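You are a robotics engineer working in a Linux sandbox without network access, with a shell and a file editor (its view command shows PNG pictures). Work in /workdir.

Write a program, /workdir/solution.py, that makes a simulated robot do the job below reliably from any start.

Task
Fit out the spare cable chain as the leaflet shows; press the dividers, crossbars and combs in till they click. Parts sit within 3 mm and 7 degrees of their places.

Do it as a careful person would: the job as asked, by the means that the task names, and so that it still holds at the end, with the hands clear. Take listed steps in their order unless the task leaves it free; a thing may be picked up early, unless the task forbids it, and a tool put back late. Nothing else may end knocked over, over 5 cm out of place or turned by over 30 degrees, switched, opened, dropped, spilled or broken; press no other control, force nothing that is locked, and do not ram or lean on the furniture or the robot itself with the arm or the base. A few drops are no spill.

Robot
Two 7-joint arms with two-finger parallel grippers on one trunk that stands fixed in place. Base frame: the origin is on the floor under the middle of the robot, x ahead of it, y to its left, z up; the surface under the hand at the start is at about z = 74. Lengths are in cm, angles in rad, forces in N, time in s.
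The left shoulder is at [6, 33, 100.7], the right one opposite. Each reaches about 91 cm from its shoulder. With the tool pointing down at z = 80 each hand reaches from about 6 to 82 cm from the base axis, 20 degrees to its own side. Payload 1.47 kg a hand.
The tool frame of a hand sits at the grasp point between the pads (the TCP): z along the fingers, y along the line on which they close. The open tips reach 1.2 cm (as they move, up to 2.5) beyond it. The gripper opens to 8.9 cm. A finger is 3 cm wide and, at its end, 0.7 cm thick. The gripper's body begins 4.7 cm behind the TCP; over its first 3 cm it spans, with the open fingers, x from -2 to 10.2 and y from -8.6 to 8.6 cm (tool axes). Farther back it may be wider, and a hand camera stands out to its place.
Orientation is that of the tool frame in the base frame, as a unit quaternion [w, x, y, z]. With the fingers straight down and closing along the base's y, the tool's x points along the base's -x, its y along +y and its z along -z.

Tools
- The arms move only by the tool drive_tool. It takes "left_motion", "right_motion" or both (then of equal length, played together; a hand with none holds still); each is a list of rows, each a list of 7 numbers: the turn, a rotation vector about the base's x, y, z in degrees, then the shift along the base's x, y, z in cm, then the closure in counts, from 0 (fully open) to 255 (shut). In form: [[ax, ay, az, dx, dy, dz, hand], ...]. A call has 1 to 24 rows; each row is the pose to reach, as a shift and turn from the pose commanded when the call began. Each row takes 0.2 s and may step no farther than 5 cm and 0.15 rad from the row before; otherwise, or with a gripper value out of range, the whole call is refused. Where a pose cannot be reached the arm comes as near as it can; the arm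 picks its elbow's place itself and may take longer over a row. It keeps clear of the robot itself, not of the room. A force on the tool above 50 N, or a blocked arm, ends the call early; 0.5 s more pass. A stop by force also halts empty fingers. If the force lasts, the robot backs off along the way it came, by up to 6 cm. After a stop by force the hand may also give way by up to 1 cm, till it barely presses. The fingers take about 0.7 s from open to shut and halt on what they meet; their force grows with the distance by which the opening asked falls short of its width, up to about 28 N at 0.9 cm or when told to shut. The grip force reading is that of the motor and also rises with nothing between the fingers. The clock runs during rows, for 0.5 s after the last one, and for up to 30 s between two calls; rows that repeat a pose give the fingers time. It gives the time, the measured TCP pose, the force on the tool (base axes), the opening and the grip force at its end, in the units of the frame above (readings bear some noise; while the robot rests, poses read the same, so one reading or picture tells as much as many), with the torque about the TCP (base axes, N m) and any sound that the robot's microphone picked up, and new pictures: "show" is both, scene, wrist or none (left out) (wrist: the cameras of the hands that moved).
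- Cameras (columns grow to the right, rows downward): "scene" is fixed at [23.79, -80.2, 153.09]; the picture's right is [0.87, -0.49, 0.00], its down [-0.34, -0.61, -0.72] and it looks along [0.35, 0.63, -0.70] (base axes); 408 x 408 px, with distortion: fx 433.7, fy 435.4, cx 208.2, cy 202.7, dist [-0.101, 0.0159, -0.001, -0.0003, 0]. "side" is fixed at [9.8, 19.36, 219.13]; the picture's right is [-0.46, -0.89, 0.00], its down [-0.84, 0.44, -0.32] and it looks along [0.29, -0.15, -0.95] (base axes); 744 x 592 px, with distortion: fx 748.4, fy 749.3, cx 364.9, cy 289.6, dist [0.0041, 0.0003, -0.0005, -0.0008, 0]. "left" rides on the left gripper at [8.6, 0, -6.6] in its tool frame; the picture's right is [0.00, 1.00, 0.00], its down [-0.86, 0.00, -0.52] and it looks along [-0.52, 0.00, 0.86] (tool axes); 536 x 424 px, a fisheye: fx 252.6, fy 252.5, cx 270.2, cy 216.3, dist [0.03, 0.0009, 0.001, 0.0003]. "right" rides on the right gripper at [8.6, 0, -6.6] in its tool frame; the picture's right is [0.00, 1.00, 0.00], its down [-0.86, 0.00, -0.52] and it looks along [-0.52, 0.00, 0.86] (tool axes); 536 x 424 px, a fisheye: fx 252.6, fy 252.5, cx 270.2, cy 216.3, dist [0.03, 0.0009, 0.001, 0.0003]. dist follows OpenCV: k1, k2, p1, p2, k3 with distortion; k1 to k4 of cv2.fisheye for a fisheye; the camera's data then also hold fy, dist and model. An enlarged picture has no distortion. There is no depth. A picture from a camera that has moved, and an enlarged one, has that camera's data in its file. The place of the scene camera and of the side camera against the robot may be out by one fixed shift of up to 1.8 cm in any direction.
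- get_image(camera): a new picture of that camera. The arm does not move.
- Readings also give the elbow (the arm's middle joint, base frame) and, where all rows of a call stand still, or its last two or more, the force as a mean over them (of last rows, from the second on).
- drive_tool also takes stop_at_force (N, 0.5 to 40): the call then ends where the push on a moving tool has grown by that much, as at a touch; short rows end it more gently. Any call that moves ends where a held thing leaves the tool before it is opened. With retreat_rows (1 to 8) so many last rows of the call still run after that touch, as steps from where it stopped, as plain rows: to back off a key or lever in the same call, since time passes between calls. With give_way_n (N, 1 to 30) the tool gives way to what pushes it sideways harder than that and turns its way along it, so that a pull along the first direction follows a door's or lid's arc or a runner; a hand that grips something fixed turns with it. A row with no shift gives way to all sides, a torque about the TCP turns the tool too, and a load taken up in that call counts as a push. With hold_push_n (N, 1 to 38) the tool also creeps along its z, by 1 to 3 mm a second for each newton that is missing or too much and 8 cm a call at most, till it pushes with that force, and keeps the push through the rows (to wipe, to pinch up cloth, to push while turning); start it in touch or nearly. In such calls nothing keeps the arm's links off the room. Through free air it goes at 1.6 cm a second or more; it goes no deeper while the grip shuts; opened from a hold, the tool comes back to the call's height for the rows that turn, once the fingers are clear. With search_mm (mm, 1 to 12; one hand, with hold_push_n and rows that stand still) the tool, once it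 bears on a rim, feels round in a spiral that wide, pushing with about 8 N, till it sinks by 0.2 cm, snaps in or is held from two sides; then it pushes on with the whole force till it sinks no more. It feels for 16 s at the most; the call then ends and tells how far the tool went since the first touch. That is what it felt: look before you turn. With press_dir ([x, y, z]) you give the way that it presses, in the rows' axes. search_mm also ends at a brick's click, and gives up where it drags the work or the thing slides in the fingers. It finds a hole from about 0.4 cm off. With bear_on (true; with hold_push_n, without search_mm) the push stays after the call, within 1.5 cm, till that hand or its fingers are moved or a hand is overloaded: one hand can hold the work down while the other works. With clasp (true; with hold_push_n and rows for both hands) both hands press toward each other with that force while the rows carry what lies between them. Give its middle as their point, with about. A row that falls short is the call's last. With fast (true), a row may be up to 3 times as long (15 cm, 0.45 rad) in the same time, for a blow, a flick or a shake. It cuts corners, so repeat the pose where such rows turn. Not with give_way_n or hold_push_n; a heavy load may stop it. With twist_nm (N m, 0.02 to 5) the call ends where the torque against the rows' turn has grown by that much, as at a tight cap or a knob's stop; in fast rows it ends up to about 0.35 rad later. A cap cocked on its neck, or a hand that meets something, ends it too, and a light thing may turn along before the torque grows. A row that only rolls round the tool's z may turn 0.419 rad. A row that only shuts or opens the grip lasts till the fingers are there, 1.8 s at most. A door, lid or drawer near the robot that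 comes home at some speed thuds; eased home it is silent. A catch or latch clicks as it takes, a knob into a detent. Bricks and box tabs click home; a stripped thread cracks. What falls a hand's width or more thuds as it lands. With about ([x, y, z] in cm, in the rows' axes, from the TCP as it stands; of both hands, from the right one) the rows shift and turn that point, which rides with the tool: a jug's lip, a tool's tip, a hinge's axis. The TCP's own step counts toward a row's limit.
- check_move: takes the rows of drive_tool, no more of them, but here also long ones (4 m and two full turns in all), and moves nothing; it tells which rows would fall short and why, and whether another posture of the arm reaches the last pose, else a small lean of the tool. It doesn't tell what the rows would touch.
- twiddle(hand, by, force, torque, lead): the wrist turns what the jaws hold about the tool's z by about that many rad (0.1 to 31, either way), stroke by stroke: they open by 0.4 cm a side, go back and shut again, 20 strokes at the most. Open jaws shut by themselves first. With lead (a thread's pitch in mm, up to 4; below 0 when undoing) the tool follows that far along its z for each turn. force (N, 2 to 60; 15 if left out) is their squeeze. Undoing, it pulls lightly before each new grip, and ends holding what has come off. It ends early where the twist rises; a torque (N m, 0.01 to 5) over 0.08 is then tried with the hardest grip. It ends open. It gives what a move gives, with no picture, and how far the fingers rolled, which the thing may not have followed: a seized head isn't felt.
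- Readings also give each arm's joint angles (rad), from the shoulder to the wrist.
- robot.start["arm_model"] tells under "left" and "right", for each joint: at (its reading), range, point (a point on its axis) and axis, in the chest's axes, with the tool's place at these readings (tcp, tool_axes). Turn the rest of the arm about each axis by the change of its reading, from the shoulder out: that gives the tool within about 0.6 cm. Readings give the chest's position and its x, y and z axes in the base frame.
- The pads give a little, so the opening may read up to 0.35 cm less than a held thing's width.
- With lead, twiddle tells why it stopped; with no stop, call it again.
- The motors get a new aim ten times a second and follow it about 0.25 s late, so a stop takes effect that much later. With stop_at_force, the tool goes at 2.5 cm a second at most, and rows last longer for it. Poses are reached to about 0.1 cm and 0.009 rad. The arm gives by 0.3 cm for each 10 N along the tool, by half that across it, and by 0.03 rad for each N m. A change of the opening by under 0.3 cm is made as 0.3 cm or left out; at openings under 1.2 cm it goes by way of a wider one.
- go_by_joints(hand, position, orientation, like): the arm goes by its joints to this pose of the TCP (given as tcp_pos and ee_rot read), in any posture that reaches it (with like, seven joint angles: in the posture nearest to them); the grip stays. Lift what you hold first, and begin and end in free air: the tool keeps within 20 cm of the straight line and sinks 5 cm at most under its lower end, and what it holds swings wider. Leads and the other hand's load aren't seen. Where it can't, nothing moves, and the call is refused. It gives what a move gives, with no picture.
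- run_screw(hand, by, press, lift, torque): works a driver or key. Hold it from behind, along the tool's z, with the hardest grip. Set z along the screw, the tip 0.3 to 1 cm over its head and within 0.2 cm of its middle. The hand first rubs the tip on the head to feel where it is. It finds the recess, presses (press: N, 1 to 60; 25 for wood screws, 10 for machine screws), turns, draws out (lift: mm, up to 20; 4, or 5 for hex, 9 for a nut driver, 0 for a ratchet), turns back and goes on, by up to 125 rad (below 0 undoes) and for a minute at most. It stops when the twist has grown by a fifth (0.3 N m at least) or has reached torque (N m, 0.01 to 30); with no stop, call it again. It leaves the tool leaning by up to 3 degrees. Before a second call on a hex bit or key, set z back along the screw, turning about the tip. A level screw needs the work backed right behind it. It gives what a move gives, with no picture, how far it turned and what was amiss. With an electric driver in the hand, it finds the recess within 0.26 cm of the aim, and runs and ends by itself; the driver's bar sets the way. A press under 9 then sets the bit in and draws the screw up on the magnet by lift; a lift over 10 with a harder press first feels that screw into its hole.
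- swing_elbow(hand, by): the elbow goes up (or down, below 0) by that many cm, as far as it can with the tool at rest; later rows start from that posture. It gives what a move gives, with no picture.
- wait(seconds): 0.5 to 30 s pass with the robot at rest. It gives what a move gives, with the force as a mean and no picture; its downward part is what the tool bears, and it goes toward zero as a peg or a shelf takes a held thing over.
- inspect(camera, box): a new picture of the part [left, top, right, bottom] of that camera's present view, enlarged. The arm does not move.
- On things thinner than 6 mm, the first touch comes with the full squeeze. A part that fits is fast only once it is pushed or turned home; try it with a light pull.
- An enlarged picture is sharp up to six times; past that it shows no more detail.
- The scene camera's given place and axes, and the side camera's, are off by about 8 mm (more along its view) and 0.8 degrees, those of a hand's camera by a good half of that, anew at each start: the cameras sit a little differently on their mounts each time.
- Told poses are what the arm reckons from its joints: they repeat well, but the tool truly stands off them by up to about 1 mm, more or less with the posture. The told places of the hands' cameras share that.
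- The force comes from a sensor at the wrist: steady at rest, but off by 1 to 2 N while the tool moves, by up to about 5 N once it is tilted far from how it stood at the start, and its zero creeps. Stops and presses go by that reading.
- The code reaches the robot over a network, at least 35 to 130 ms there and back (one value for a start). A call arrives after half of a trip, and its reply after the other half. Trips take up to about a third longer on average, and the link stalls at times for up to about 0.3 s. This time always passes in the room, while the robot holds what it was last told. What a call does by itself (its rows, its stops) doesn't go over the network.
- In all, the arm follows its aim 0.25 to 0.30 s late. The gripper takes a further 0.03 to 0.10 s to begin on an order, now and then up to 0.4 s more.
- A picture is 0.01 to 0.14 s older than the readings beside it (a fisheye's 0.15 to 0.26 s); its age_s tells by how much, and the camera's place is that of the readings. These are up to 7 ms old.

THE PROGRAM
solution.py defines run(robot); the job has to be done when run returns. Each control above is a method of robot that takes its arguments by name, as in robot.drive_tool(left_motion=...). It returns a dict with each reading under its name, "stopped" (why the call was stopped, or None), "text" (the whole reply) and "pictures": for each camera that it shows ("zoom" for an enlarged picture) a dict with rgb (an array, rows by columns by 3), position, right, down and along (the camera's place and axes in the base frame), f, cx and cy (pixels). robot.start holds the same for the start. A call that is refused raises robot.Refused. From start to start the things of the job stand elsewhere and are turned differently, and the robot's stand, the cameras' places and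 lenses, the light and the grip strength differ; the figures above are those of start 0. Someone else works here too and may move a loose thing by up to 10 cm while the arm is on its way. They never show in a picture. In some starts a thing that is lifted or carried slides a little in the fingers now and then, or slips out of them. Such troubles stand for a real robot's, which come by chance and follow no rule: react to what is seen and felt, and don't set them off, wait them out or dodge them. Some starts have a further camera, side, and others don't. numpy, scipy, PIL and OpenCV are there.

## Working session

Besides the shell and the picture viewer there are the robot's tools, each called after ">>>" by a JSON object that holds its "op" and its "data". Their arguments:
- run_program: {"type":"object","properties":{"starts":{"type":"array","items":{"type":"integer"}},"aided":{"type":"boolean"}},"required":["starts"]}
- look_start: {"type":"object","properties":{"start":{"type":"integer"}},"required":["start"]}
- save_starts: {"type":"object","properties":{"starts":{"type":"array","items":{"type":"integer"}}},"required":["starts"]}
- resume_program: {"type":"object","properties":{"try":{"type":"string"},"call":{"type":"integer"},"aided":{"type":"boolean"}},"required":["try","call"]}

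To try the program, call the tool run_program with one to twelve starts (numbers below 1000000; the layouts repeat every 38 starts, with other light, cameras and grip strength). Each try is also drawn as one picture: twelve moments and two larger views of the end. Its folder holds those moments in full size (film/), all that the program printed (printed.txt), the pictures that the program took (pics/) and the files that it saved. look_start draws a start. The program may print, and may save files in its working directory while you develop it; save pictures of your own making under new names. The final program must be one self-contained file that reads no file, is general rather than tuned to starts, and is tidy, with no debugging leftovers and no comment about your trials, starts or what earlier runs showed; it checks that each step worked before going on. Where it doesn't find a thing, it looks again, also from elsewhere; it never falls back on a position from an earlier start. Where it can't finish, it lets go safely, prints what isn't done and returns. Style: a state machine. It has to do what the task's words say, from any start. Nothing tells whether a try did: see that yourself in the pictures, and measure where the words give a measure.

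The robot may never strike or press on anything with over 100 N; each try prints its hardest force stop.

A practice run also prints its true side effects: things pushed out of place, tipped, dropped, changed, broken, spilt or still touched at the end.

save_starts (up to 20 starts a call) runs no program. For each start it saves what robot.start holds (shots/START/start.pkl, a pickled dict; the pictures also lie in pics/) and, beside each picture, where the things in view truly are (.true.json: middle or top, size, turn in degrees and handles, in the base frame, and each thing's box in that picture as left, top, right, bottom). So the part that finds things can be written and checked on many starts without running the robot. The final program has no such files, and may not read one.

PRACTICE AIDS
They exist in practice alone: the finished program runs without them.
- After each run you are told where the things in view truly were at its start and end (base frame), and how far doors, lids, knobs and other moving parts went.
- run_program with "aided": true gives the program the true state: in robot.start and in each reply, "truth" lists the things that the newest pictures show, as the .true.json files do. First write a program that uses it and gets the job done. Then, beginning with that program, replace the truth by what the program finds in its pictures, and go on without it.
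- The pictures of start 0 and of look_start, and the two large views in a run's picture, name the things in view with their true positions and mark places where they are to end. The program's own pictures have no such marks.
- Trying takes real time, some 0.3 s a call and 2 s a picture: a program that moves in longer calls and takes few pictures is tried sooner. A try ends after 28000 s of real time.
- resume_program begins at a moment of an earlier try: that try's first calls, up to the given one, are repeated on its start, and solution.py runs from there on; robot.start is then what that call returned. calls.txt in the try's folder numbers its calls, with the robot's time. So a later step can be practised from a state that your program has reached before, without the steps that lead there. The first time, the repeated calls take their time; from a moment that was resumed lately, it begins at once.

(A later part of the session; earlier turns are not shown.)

```bash
cd /workdir && cat src/g_plan.py
```

```text
# ---------------------------------------------------------------------------
# Planning grasps. A grasp is the pose of the tool in the part's frame.
# ---------------------------------------------------------------------------
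SAFE = TABLE + 15   # the height at which the tool may swing about
HOVER = 9.0         # how far before a grasp the hand stops to look


class Pinch:
    """A way to close the jaws on a part: along one of its axes, between low and high, with the
    pads on the patches (boxes that are flat across that axis), in contact over at least that spread.
    Its grasps are step (cm) and turning (degrees) apart. With a skew (degrees), the finger at high
    stands on a ledge of the part, and the other one reaches deeper."""

    def __init__(self, shape, axis, low, high, patches_, step, cost=0.0, spread=0.25, turning=15.0, skew=0.0):
        self.shape, self.axis, self.cost, self.spread = shape, np.eye(3)[axis], cost, spread
        self.step, self.turning, self.skew = step, turning, skew
        self.width, self.middle = high - low, (low + high) / 2
        grids = [np.meshgrid(*[np.linspace(a, b, int((b - a) / 0.16) + 1 + (b > a)) for a, b in zip(p.min(0), p.max(0))])
                 for p in patches_]
        self.contacts = np.vstack([np.stack(grid, -1).reshape(-1, 3) for grid in grids]) + self.middle * self.axis
        skin = shape.skin(0.3)
        self.juts = skin[np.abs(skin[:, axis] - self.middle) > self.width / 2 + 0.02]

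    def rate(self, grasps):
        """How deep the pads bite, how widely the contact is spread, and the cost of that."""
        x, _, z = np.moveaxis(apply(inverse(grasps).astype(np.float32), self.contacts), 2, 0)
        depth = tip_of(self.width) - 0.12 - z
        covered = (np.abs(x) < 1.35) & (depth > 0) & (depth < 3.7)
        count = np.maximum(covered.sum(1), 1)
        bite = (depth * covered).max(1)
        spread = np.sqrt(sum((covered * (v - ((v * covered).sum(1) / count)[:, None]) ** 2).sum(1) for v in (x, z)) / count)
        shallow = 0.4 / (np.minimum(bite, 1.2) + 0.01) + 8 * np.maximum(0.42 - bite, 0)
        return bite, spread, self.cost + 0.55 / (spread + 0.08) + shallow

    def dip(self, opening):
        """How much nearer the finger tips come to the ground as the jaws shut from that opening."""
        return tip_of(self.width) - tip_of(opening) + (opening - self.width) / 2 * np.tan(np.radians(self.skew))

    def see(self, view, hold, colour):
        """The pose of the part between the pads, from a view that is given in the tool's frame. It is
        taken to sit near hold unless another pose fits clearly better, above all along the line of sight."""
        if not self.skew:
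            axis = hold[:3, :3] @ self.axis
            upright = turn(np.cross(axis, Y * np.sign(axis[1])), angle(axis, Y * np.sign(axis[1])))
            hold = pose(upright[:3, :3] @ hold[:3, :3], hold[:3, 3])
            hold = shift(0, -apply(hold, self.middle * self.axis)[1], 0) @ hold
        free = np.r_[self.axis, 1 - self.axis] * ([0.1] * 3 + [0.2] * 3)
        play = 0.004 + 0.04 * np.r_[0, 0, 0, self.axis] + 0.008 * self.skew
        small = view.reduced(min(1.0, 35 / view.scale(hold[:3, 3])))
        tint, fine = small.tint(colour), view.tint(colour)
        sight = unit(hold[:3, 3] - view.eye)
        fits = []
        for spread in (0.0, 1.0, 4.0):
            guesses = [shift(0, 0, sag) @ hold for sag in (0, 0.2, 0.4)]
            if spread:
                guesses = search(self.shape, scatter(hold, spread * free, 2500), [small], free + play, [tint], 120, 6, 0.6)
            for guess in guesses:
                fit = fit_edges(self.shape, guess, [view], np.geomspace(0.15, 0.03, 5),
                                belief(guess, play + free * (0.4 if spread else 0.12)), 0.008)
                fit.score = 0.8 * fit.score + 0.2 * colour_merit(self.shape, fit.T, view, fine)
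                fits.append(fit)
            if max(fit.score for fit in fits) > 0.8 - 0.2 * spread:
                break
        poses = np.array([fit.T for fit in fits])
        length, degrees = gap(hold, poses)
        doubts = np.minimum(0.16 * length + 0.008 * degrees + 0.35 * np.abs((poses - hold)[:, :3, 3] @ sight), 0.3)
        return fits[np.argmax([fit.score for fit in fits] - doubts)]

    @cached_property
    def grasps(self):
        """All usable grasps of this kind, with their bites, spreads and costs."""
        edge = shift(0, self.width / 2, tip_of(self.width))
        found, skewed = [], edge @ turn(X, -self.skew) @ inverse(edge)
        for R in turn(self.axis, np.arange(0, 360, self.turning)) @ frame(np.roll(self.axis, 1), self.axis):
            x, _, z = (self.contacts @ R[:3, :3]).T
            places = []
            for offset in self.step * np.arange(np.ceil((x.min() - 1) / self.step), (x.max() + 1) / self.step):
                top = z[np.abs(x - offset) < 1.35].min(initial=99)
                places += [(offset, self.middle, top + depth - tip_of(self.width))
                           for depth in (0.28, 0.36, 0.5, 0.62, 0.75, 0.9, 1.05, 1.25, 1.6, 1.95, 2.3, 2.7)]
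            grasps = R @ pose(pos=places)
            bite, spread, cost = self.rate(grasps)
            jx, _, jz = np.moveaxis(apply(inverse(grasps), self.juts), 2, 0)
            good = ~((np.abs(jx) < 1.75) & (jz < tip_of(self.width) + (0.02 if self.skew else 0.15))).any(1)
            good &= (bite > 0.12) & (spread > self.spread)
            good &= apply(inverse(grasps), self.shape.corners)[..., 2].min(1) > -4.2
            found += [(grasps[good] @ skewed @ flip, bite[good], spread[good], cost[good]) for flip in (np.eye(4), HALF_TURN)]
        return [np.concatenate(column) for column in zip(*found)]


def both_ends(make):
    return [make(1), make(-1)]


PINCHES = {
    DIVIDERS: [Pinch(DIVIDER, 0, -1.3, 1.3, [box(0, 0.4, (-1.2, 2.2)), box(0, 1.2, (-1.6, -1.3))], 0.3, 0, 0.08, 7.5),
               Pinch(DIVIDER, 1, -0.2, 0.2, [box(2.6, 0, (-1.3, 0.4)),
                                             *both_ends(lambda s: box((s * 0.7, s * 1.3), 0, (0.5, 2.2)))], 0.3),
               Pinch(DIVIDER, 1, -0.6, 0.6, [box(2.6, 0, (-1.6, -1.3))], 0.3, 0.5),
               Pinch(DIVIDER, 2, -2.2, 2.2, both_ends(lambda s: box((s * 0.4, s * 0.9), 0.4, 0)), 0.25, 0.3, 0.18),
               Pinch(DIVIDER, 2, -2.2, -1.3, both_ends(lambda s: box(2.0, (s * 0.2, s * 0.6), 0)), 0.25, 2.0, skew=11)],
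    SHELVES: [Pinch(SHELF, 0, -1.2, 1.2, [box(0, 3.0, 0.4)], 0.4),
              Pinch(SHELF, 1, -2.6, 2.6, [box(1.0, 0, 0.4)], 0.3),
              Pinch(SHELF, 2, -0.2, 0.2, [box(2.4, 3.0, 0)], 0.6, 0.5)],
    CROSSBARS: [Pinch(CROSSBAR, 0, -1.1, 1.1, [box(0, 11.6, (0, 0.7))], 0.7),
                Pinch(CROSSBAR, 2, 0, 0.7, [box(2.2, 8.4, 0)], 1.0, 0.5)],
    COMBS: [Pinch(COMB, 0, -0.6, 0.6, [box(0, 8.8, (-1.3, -0.1)),
                                       *[box(0, (y - 0.1, y + 0.1), (0.1, 1.9)) for y in 1.3 * np.arange(-3, 4)]], 0.45),
            Pinch(COMB, 2, -1.9, 1.9, [box(0.88, 6.0, 0)], 0.35),
            Pinch(COMB, 2, -1.3, 1.9, both_ends(lambda s: box(1.2, (s * 3.5, s * 4.3), 0)), 0.2, 1.5, 0.3)],
}
SEATS = {
    DIVIDERS: [shift(x, y, 2.75) @ turn(Z, 90) for y in (PITCH, -PITCH) for x in (DIVIDER_X, -DIVIDER_X)],
    SHELVES: [shift(0, y, 3.35) @ turn(Z, 90) for y in (PITCH, -PITCH)],
    CROSSBARS: [shift(0, k * PITCH, 5.1) @ turn(Z, 90) for k in range(-2, 3)],
    COMBS: [shift(0, y, 2.45) @ turn(Z, 90) for y in (COMB_Y, -COMB_Y)],
}
# The pinch by which a part is set in, and the most lean, the most offset and the least bite for that.
SETTING = {DIVIDERS: (1, 32, 0.5, 1.6), SHELVES: (1, 32, 0.5, 0.75), CROSSBARS: (0, 32, 1.6, 0.4), COMBS: (0, 32, 1.1, 1.4)}


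def setting_cost(kind, pinch, grasps, bite, cost, slack=1.0):
    """What it costs to set a part in with these grasps; infinite where it won't do."""
    which, lean, offset, least = SETTING[kind]
    tips = grasps[:, :3, 3] + (tip_of(pinch.width) - bite[:, None] / 2) * grasps[:, :3, 2]
    off = np.linalg.norm(tips[:, :2], axis=1)
    leaning = np.min([angle(grasps[:, :3, 2], -T[2, :3]) for T in kind.shape.alike], axis=0)
    good = (pinch is PINCHES[kind][which]) & (leaning < lean * slack) & (off < offset * slack) & (bite > least / slack)
    return np.where(good, cost + 0.06 * leaning + 0.8 * off, np.inf)


SHUT_TIPS = faces_of(box(3.0, 1.4, (tip_of(0) - 4, tip_of(0))))


@lru_cache(maxsize=64)
def probes(opening):
    """Points on the gripper in groups, each with the margins (sideways, down) that it needs."""
    fine, coarse, tip = fingers(opening).skin(0.35), fingers(opening).skin(0.6), tip_of(opening)
    corners = fingers(opening).corners
    return [(corners[corners[:, 2] > tip - 0.45], 0.15, 0.02), (PALM.corners, 1.2, 0.6),
            (fine[fine[:, 2] > tip - 2.0], 0.15, 0.02), (coarse[coarse[:, 2] <= tip - 2.0], 0.3, 0.1),
            (PALM.skin(1.6), 1.2, 0.6)]


def fits_in(relief, poses, opening, room=0.0):
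    """At which of the poses the gripper keeps clear of the relief, with that much room to spare sideways."""
    free = np.ones(len(poses), bool)
    for points, sideways, down in probes(round(opening, 1)):
        left = np.flatnonzero(free)
        for k in range(0, len(left), 500):
            some = left[k:k + 500]
            free[some] = relief.clearance(apply(poses[some], points), sideways + room).min(1) > down
    return free


def back(T, length):
    return T @ shift(0, 0, -length)


def raised(T, height):
    return shift(0, 0, height) @ T


def above(arm, T, height=SAFE):
    """The poses at that height above T, drawn in a little where the arm is stretched."""
    T = np.array(T)
    inward = unit((arm.joints.shoulder - T[..., :3, 3]) * [1, 1, 0])
    T[..., 2, 3] = np.maximum(T[..., 2, 3], height)
    T[..., :3, 3] += inward * np.clip(arm.joints.stretch(T) - arm.joints.SPAN + 3, 0, 5)[..., None]
    return T


def hands_apart(giver, giver_width, taker, taker_width):
    """The least distance between two grippers while one takes over from the other."""
    least = np.inf
    for a, wide_a, b, wide_b in ((giver, giver_width, taker, taker_width), (taker, taker_width, giver, giver_width)):
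        for opening, lengths in ((wide_b, (0,)), (wide_b + 1.0, (0, 1.5, 4))):
            points = np.vstack([group[0] for group in probes(round(opening, 1))[2:]])
            for length in lengths:
                local = apply(inverse(a) @ back(b, length), points)
                local = local[np.linalg.norm(local, axis=1) < 20]
                least = min(least, fingers(round(wide_a, 1)).distance(local).min(), PALM.distance(local).min() - 0.5)
    return least


class Pick:
    def __init__(self, arm, pinch, grasp, opening, q, cost, sequel):
        self.arm, self.pinch, self.grasp, self.opening, self.q = arm, pinch, grasp, opening, q
        self.cost, self.sequel = cost, sequel


class Planner:
    """Plans for one part, in the world as it stands. seats: the places that are open to it."""

    def __init__(self, world, arms, thing, seats):
        self.world, self.arms, self.thing, self.kind, self.seats = world, arms, thing, thing.kind, seats
        self.relief = world.relief(thing)

    def other(self, arm):
        return self.arms[self.arms.index(arm) - 1]

    @staticmethod
    def cheapest(arm, paths, costs, batch=20, batches=4):
        """Of the paths that the arm can follow, the (index, cost, first joint angles) of the cheapest."""
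        stretch = arm.joints.stretch(paths).max(1)
        guess = costs + np.where(stretch < arm.joints.SPAN, 0.1 * np.maximum(stretch - arm.joints.SPAN + 4, 0) ** 2, np.inf)
        order = np.argsort(guess)[:np.isfinite(guess).sum()]
        first = np.unique(np.round(paths[order, 0, :3, :2].reshape(-1, 6) * 6), True, axis=0)[1]
        order = order[np.sort(first)]
        found = []
        for k in range(0, min(len(order), batch * batches), batch):
            some = order[k:k + batch]
            q, strain = arm.joints.postures(paths[some])
            found += [(j, costs[j] + s, angles) for j, s, angles in zip(some, strain, q) if np.isfinite(s)]
            if found:
                break
        return sorted(found, key=lambda entry: entry[1])

    def settings(self, arm, pinch, grasps, costs, room=0.0):
        """For each grasp the least cost of setting the part in with it, and the seat's pose for that."""
        best, seats = np.full(len(grasps), np.inf), np.zeros((len(grasps), 4, 4))
        usable = np.flatnonzero(np.isfinite(costs))
        for rank, seat in enumerate(self.seats if len(usable) else ()):
            for T in seat @ self.kind.shape.alike:
                tools = self.world.chain @ T @ grasps[usable]
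                free = (tools[:, 2, 2] < -0.5) & (arm.joints.stretch(tools) < arm.joints.SPAN)
                for opening in (pinch.width, pinch.width + 0.6):
                    free[free] = fits_in(self.relief, tools[free], opening, room)
                if not free.any():
                    continue
                tools = tools[free]
                _, first, group = np.unique(np.round(tools[:, :3, :2].reshape(-1, 6) * 20), True, True, axis=0)
                paths = np.stack([above(arm, tools[first]), tools[first]], 1)
                total = costs[usable[free]] + arm.joints.postures(paths)[1][group.ravel()] + 0.02 * rank
                better = usable[free][total < best[usable[free]]]
                best[better], seats[better] = total[total < best[usable[free]]], T
            if np.isfinite(best).any() and self.kind is DIVIDERS and best.min() < 2:
                break
        return best, seats

    @lru_cache(maxsize=2)
    def takings(self, arm):
        """The pinch, and a choice of grasps with their costs, by which the arm could set the part in."""
        pinch = PINCHES[self.kind][SETTING[self.kind][0]]
        grasps, bite, _, cost = pinch.grasps
        costs, _ = self.settings(arm, pinch, grasps, setting_cost(self.kind, pinch, grasps, bite, cost))
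        order = np.argsort(costs)[:np.isfinite(costs).sum()]
        return pinch, grasps[order], costs[order]

    def passings(self, arm, pinch, grasps):
        """For each grasp the cost of passing the part on to the other arm, as far as a quick test tells,
        for each of the other's takings."""
        theirs, takings, costs = self.takings(self.other(arm))
        corners = fingers(round(pinch.width + 0.5, 1)).corners
        corners = np.vstack([corners[corners[:, 2] > tip_of(pinch.width) - 5], PALM.corners[16:32]])
        table = np.full((len(grasps), min(len(takings), 30)), np.inf)
        chosen = evenly(len(takings), 30) if len(takings) > 60 else np.arange(table.shape[1])
        for column, k in enumerate(chosen):
            open_angle = np.flatnonzero(grasps[:, :3, 2] @ takings[k, :3, 2] < 0.4)
            points = apply(inverse(takings[k]) @ grasps[open_angle], corners).reshape(-1, 3).astype(np.float32)
            distance = fingers(round(theirs.width + 0.5, 1)).distance(points).reshape(-1, len(corners)).min(1)
< truncated lines 264-286 >
...     """How the other arm takes the part over: (cost, its pinch, its grasp, the meeting), or None."""
        theirs = self.takings(self.other(arm))[0]
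        table, takings = self.passings(arm, pinch, grasp[None])
        for k in np.argsort(table[0])[:min(8, np.isfinite(table).sum())]:
            if hands_apart(grasp, pinch.width, takings[k], theirs.width) > least:
                meeting = self.meeting(arm, grasp, takings[k])
                if meeting:
                    return table[0, k], theirs, takings[k], meeting
        return None

    def missed(self, tools):
        """The cost of trying tool poses again that are like those which have failed."""
        gaps = [gap(miss, tools) for miss in self.thing.misses]
        return sum(2.5 * np.exp(-(length / 1.5) ** 2 - (degrees / 30) ** 2) for length, degrees in gaps)

    def free_grasps(self, arm, pinch):
        """The grasps that the arm may get at where the part lies, with their openings and costs."""
        grasps, bite, _, cost = pinch.grasps
        tools = self.thing.T @ grasps
        chosen = np.flatnonzero((tools[:, 2, 2] < -0.3) & (arm.joints.stretch(tools) < arm.joints.SPAN))
        way_in = ((0, pinch.width + 0.5), (0, pinch.width), (1.5, pinch.width + 0.5), (4, pinch.width + 0.5))
        for length, opening in way_in:
            chosen = chosen[fits_in(self.relief, back(tools[chosen], length), opening, -0.15)]
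        tools = tools[chosen]
        free = np.all([fits_in(self.relief, back(tools, length), opening) for length, opening in way_in], axis=0)
        easy = free & fits_in(self.relief, tools, pinch.width + 0.8, 0.15)
        roomy = easy & fits_in(self.relief, tools, pinch.width + 1.3, 0.45)
        extra = 0.02 * angle(tools[:, :3, 2], -Z) + 4.0 * ~free + 1.0 * ~easy + 0.6 * ~roomy + self.missed(tools)
        return grasps[chosen], bite[chosen], cost[chosen], extra, pinch.width + 0.5 + 0.3 * easy + 0.5 * roomy

    def picks(self, arm, pinch):
        """The arm's best pick with that pinch for each sequel: set in, pass on, lay aside."""
        grasps, bite, firmness, extra, openings = self.free_grasps(arm, pinch)
        if not len(grasps):
            return
        tools = self.thing.T @ grasps
        paths = np.stack([above(arm, back(tools, HOVER)), back(tools, HOVER), tools,
                          above(arm, raised(tools, 7))], 1)
        sequels = {"set": lambda: self.settings(arm, pinch, grasps,
                                                setting_cost(self.kind, pinch, grasps, bite, 0 * firmness))[0],
                   "pass": lambda: 1.5 + self.passings(arm, pinch, grasps)[0].min(1, initial=np.inf),
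                   "lay": lambda: 7.0 + 0.3 * np.linalg.norm(tools[:, :3, 3] - self.thing.place, axis=1)}
        for sequel, further in sequels.items():
            if sequel != "lay" and not self.seats:
                continue
            for k, cost, q in self.cheapest(arm, paths, firmness + extra + further())[:6]:
                if sequel != "pass" or self.passing(arm, pinch, grasps[k], 0.4):
                    yield Pick(arm, pinch, grasps[k], openings[k], q, cost, sequel)
                    if sequel == "set" and cost < 4:
                        return
                    break

    def pick(self):
        found = [pick for arm in self.arms for pinch in PINCHES[self.kind] for pick in self.picks(arm, pinch)]
        return min(found, key=lambda pick: pick.cost, default=None)

    def laying(self, arm, grasp):
        """Where the arm lays the part aside: the part's pose there and the joint angles above it, or None."""
        shape = self.kind.shape
        spots = np.array([[x, y, TABLE] for x in np.arange(34, 72, 2.0) for y in np.arange(-44, 45, 2.0)])
        ring = turn(Z, np.arange(0, 360, 10.0))[:, :3, 0]
        crowding = sum((self.relief.clearance(spots[:, None] + ring * r, 0.75) < -0.2).any(1) * weight
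                       for r, weight in ((0, 99), (1.4, 99), (2.8, 99), (shape.radius - 1, 99), (shape.radius + 0.4, 99),
                                         (shape.radius + 1.8, 5), (shape.radius + 3.2, 2), (shape.radius + 4.6, 1)))
        costs = crowding + 0.06 * np.linalg.norm((spots - [40, 0, TABLE]) * [1, 1.3, 0], axis=1)
        for rests in (self.kind.rests, [self.thing.T * np.pad(np.ones((3, 3)), (0, 1)) + np.diag([0, 0, 0, 1])]):
            turns = turn(Z, np.arange(0, 360, 30.0))[:, None, None] @ np.array(rests)[:, None] @ shape.alike
            odds = np.broadcast_to(np.arange(len(rests))[:, None] * 3.0, turns.shape[:3]).ravel()
            turns = turns.reshape(-1, 4, 4)
            for k in np.argsort(costs)[:min(12, (costs < 99).sum()):3]:
                parts = self.relief.settled(shape, shift(spots[k]) @ turns)
                drop = np.full(len(parts), np.inf)
                for height in (1.2, 0.8, 0.5, 0.25, 0.1, 0.03):
                    drop[fits_in(self.relief, raised(parts, height) @ grasp, arm.pinch.width)
                         & fits_in(self.relief, raised(parts, height) @ grasp, arm.pinch.width + 1.0)] = height
                parts[:, 2, 3] += np.minimum(drop, 2)
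                tools = parts @ grasp
                paths = np.stack([above(arm, tools), tools, back(tools, 4)], 1)
                for j, _, q in self.cheapest(arm, paths, odds + 5 * drop + 0.02 * angle(tools[:, :3, 2], -Z))[:1]:
                    return parts[j], q
        return None

    def lookout(self, arm, point, points, distance=26.0):
        """Two poses side by side from which the arm's camera sees the points well, with the joint angles
        and the cost; or None."""
        sights = np.concatenate([[np.eye(4)]] + [turn(Z, np.arange(0, 360, 45.0)) @ turn(Y, lean) for lean in (18, 35, 50)])
        bodies = self.world.bodies(self.thing, point, 12)
        hidden = [np.any([shape.hides(apply(inverse(T), point + distance * sight[:3, 2]), apply(inverse(T), points), 0.3)
                          for shape, T in bodies] + [np.zeros(len(points), bool)], axis=0).mean() for sight in sights]
        cameras = (shift(point) @ sights @ shift(0, 0, distance))[:, None] @ turn(Z, np.arange(0, 360, 45.0)) @ DOWN
        tools = (cameras @ turn(X, -17) @ inverse(arm.mount)).reshape(-1, 4, 4)
        paths = np.stack([tools @ shift(0, s, 0) for s in (-4.5, 4.5)], 1)
        paths[..., 2, 3] += np.maximum(SAFE - 1 - paths[..., 2, 3].min(1, keepdims=True), 0)
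        costs = np.repeat(8 * np.array(hidden) + 0.03 * angle(sights[:, :3, 2], Z), 8) + 0.01 * angle(tools[:, :3, 2], -Z)
        for side in paths.transpose(1, 0, 2, 3):
            costs[~fits_in(self.relief, raised(side, -2), OPEN, 1.0)] = np.inf
        for k, cost, q in self.cheapest(arm, paths, costs)[:1]:
            return paths[k], q, cost
        return None

    def pushing(self):
        """How to press on top of the part: the arm, the tool's pose and the joint angles above it; or None."""
        top = self.thing.place + Z * self.kind.shape.corners[:, 2].max()
        tools = back(pose(pos=top) @ turn(Z, np.arange(0, 360, 90.0)) @ DOWN, tip_of(0))
        costs = np.where(fits_in(self.relief, raised(tools, -0.2), 0), np.abs(tools[:, 0, 0]), np.inf)
        found = [(cost, arm, tools[k], q) for arm in self.arms
                 for k, cost, q in self.cheapest(arm, np.stack([above(arm, back(tools, HOVER)), tools], 1), costs)]
        return min(found, key=lambda entry: entry[0])[1:] if found else None

    def shoves(self, arm, count=150000):
        """Poses of the arm's shut finger tips close to the part, ways in which they would shove it, and costs."""
        shape, T, whole = self.kind.shape, self.thing.T, self.world.relief()
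        x, y, _ = self.thing.place - arm.joints.shoulder
        reaching = RANDOM.random(count) < 0.5
        heading = np.degrees(np.arctan2(y, x)) + RANDOM.normal(0, np.where(reaching, 15, 360))
        lean = RANDOM.uniform(0, np.where(reaching, 55, 35))
        roll = RANDOM.normal(90 * RANDOM.integers(0, 4, count), RANDOM.choice([2, 45], count))
        ways = turn(Z, RANDOM.integers(0, 24, count) * 15.0)[:, :3, 0]
        spots = RANDOM.normal(RANDOM.choice(apply(T, shape.skin(0.5)), count), [0.5, 0.5, 0])
        spots -= ways * RANDOM.uniform(0.8, 2.0 + lean / 30)[:, None]
        tools = back(pose(pos=spots) @ turn(Z, heading) @ turn(Y, -lean) @ turn(Z, roll) @ DOWN, tip_of(0))
        chosen = np.flatnonzero(arm.joints.stretch(tools) < arm.joints.SPAN)[:25000]
        tools, ways = tools[chosen], ways[chosen]
        tips = fingers(0).skin(0.5)
        tips = apply(tools, tips[tips[:, 2] > tip_of(0) - 2]).astype(np.float32)
        lift = 0.06 - whole.clearance(tips, 0.15).min(1)
        tools[:, 2, 3] += lift
        ahead = tips + (0.9 * ways + (lift[:, None] + 0.2) * Z)[:, None].astype(np.float32)
        meets = Relief([(shape, T)], TABLE - 9).clearance(ahead).min(1) < 0
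        chosen = np.flatnonzero(meets & (arm.joints.stretch(tools) < arm.joints.SPAN - 0.5))
        for length in (0, 1.5, 4):
            chosen = chosen[fits_in(whole, back(tools[chosen], length), 0)]
        _, group, sizes = np.unique(ways[chosen], False, True, True, axis=0)
        chosen = chosen[np.argsort(RANDOM.random(len(chosen)) * sizes[group.ravel()])[:1000]]
        tools, ways = tools[chosen], ways[chosen]
        jammed = sum(8 * np.exp(-(angle(ways, jam) / 40) ** 2) for jam in self.thing.jams)
        cramped = ~fits_in(whole, tools, 0, 0.15)
        return tools, ways, 0.02 * angle(tools[:, :3, 2], -Z) + cramped + jammed + self.missed(tools)

    def shoved(self, tools, ways, step=0.25):
        """Slide the part in thought. Yields, for several lengths, the shoves that get so far and its poses then."""
        shape = self.kind.shape
        skin = shape.skin(shape.radius / 8)
        start = apply(self.thing.T, skin)
        sunk, inertia = np.minimum(self.relief.clearance(start), 0), start[:, :2].var(0).sum()
        alive, T = np.arange(len(tools)), np.tile(self.thing.T, (len(tools), 1, 1))
        for length in np.arange(step, 12.1, step):
            if not len(alive):
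                return
            tips, rows = pose(pos=ways[alive] * length) @ tools[alive], np.arange(len(alive))
            normals = tips[:, :3, :3] @ SHUT_TIPS[:, :3].T
            level = np.linalg.norm(normals[:, :2], axis=1) + 1e-6
            for again in (False, True):
                points = apply(T, skin)
                depths = -(apply(inverse(raised(tips, 0.15)), points) @ SHUT_TIPS[:, :3].T + SHUT_TIPS[:, 3]) / level[:, None]
                point = depths.min(2).argmax(1)
                face = depths[rows, point].argmin(1)
                depth, normal = depths[rows, point, face], unit(normals[rows, :, face] * [1, 1, 0])
                if not again:
                    good = np.where(depth > 0, level[rows, face] > 0.6, length < 1.3)
                middle = apply(T, shape.middle[None])[:, 0]
                force, lever = normal + 0.6 * ways[alive], points[rows, point] - middle
                spin = np.cross(lever, force) * Z / inertia
                size = np.maximum(depth, 0) / np.maximum(((force + np.cross(spin, lever)) * normal).sum(1), 0.3)
                T = pose(pos=middle) @ twist(np.c_[spin, force] * size[:, None]) @ pose(pos=-middle) @ T
            climb = np.maximum(sunk - self.relief.clearance(apply(T, skin)), 0).max(1)
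            T[:, 2, 3] += climb
            good &= climb < 0.25
            if length % 1 == 0:
                good[good] = fits_in(self.relief, tips[good], 0)
            alive, T = alive[good], T[good]
            if length in (2, 3, 4, 6, 8, 10, 12):
                yield length, alive, T

    def ease(self, ends):
        """The cost of picking the part up, were it slid to these poses. Where there would still be no
        way, it tells how far the part is out of reach, how crowded it is and how little has changed."""
        shape, start = self.kind.shape, self.thing.T
        lowest = apply(start, shape.corners)[:, 2].min()
        ends = self.relief.settled(shape, ends)
        points = apply(ends, shape.skin(1.0))
        far = np.min([np.linalg.norm(ends[:, :3, 3] - arm.joints.shoulder, axis=1) for arm in self.arms], 0)
        change = np.linalg.norm(points - apply(start, shape.skin(1.0)), axis=2).mean(1)
        best = (25 + np.maximum(far - 70, 0) - self.relief.clearance(points, 2.4).clip(None, 0).mean(1)
                - np.minimum(change, 2.5))
        for pinch in PINCHES[self.kind]:
            grasps, bite, _, cost = pinch.grasps
            tools = start @ grasps
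            chosen = np.flatnonzero((bite > 0.3) & (tools[:, 2, 2] < -0.4))
            chosen = chosen[fits_in(Relief([], lowest), tools[chosen], pinch.width + 0.5)]
            chosen = chosen[np.argsort(cost[chosen])]
            rough = np.round(tools[chosen, :3].reshape(-1, 12) * np.tile([3, 3, 3, 0.6], 3))
            for k in chosen[np.sort(np.unique(rough, True, axis=0)[1])][:60]:
                tools = ends @ grasps[k]
                stretch = np.min([arm.joints.stretch(tools) for arm in self.arms], 0) - Kinematics.SPAN
                total = cost[k] + 0.02 * angle(tools[0, :3, 2], -Z) + np.maximum(stretch + 5, 0) + 99 * (stretch > -0.5)
                for opening, room, more in ((0.6, 0, 3.0), (1.3, 0.45, 0.0)):
                    better = total + more < best
                    better[better] = fits_in(self.relief, tools[better], pinch.width + opening, room)
                    best[better] = total[better] + more
        on_table = ((points[..., :2] > AREA[0] + 2) & (points[..., :2] < AREA[1] - 2)).all((1, 2))
        return best + 50 * ~on_table

    def nudge(self):
        """A way to shove the part to where it can be picked up: its cost, the arm, the tool's first and last
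        pose, the joint angles above them and the part's last pose; or None."""
        options = []
        for arm in self.arms:
            tools, ways, costs = self.shoves(arm)
            for length, alive, ends in self.shoved(tools, ways):
                options += [(arm, tools[k], shift(length * ways[k]) @ tools[k], end, costs[k] + 0.15 * length)
                            for k, end in zip(alive, ends)]
        if not options:
            return None
        arms, first, last, ends, costs = map(np.array, zip(*options))
        rough = np.round(np.c_[ends[:, :2, 3] / 0.8, 5 * ends[:, :2, :3].reshape(-1, 6)])
        _, some, group = np.unique(rough, True, True, axis=0)
        costs = costs + self.ease(ends[some])[group.ravel()] + 0.03 * gap(self.thing.T, ends)[1]
        found = []
        for arm in self.arms:
            paths = np.stack([above(arm, back(first, HOVER)), back(first, HOVER), first, last, back(last, 5)], 1)
            found += [(cost, arm, first[k], last[k], q, ends[k])
                      for k, cost, q in self.cheapest(arm, paths, np.where(arms == arm, costs, np.inf))[:1]]
        return min(found, key=lambda entry: entry[0], default=None)
```

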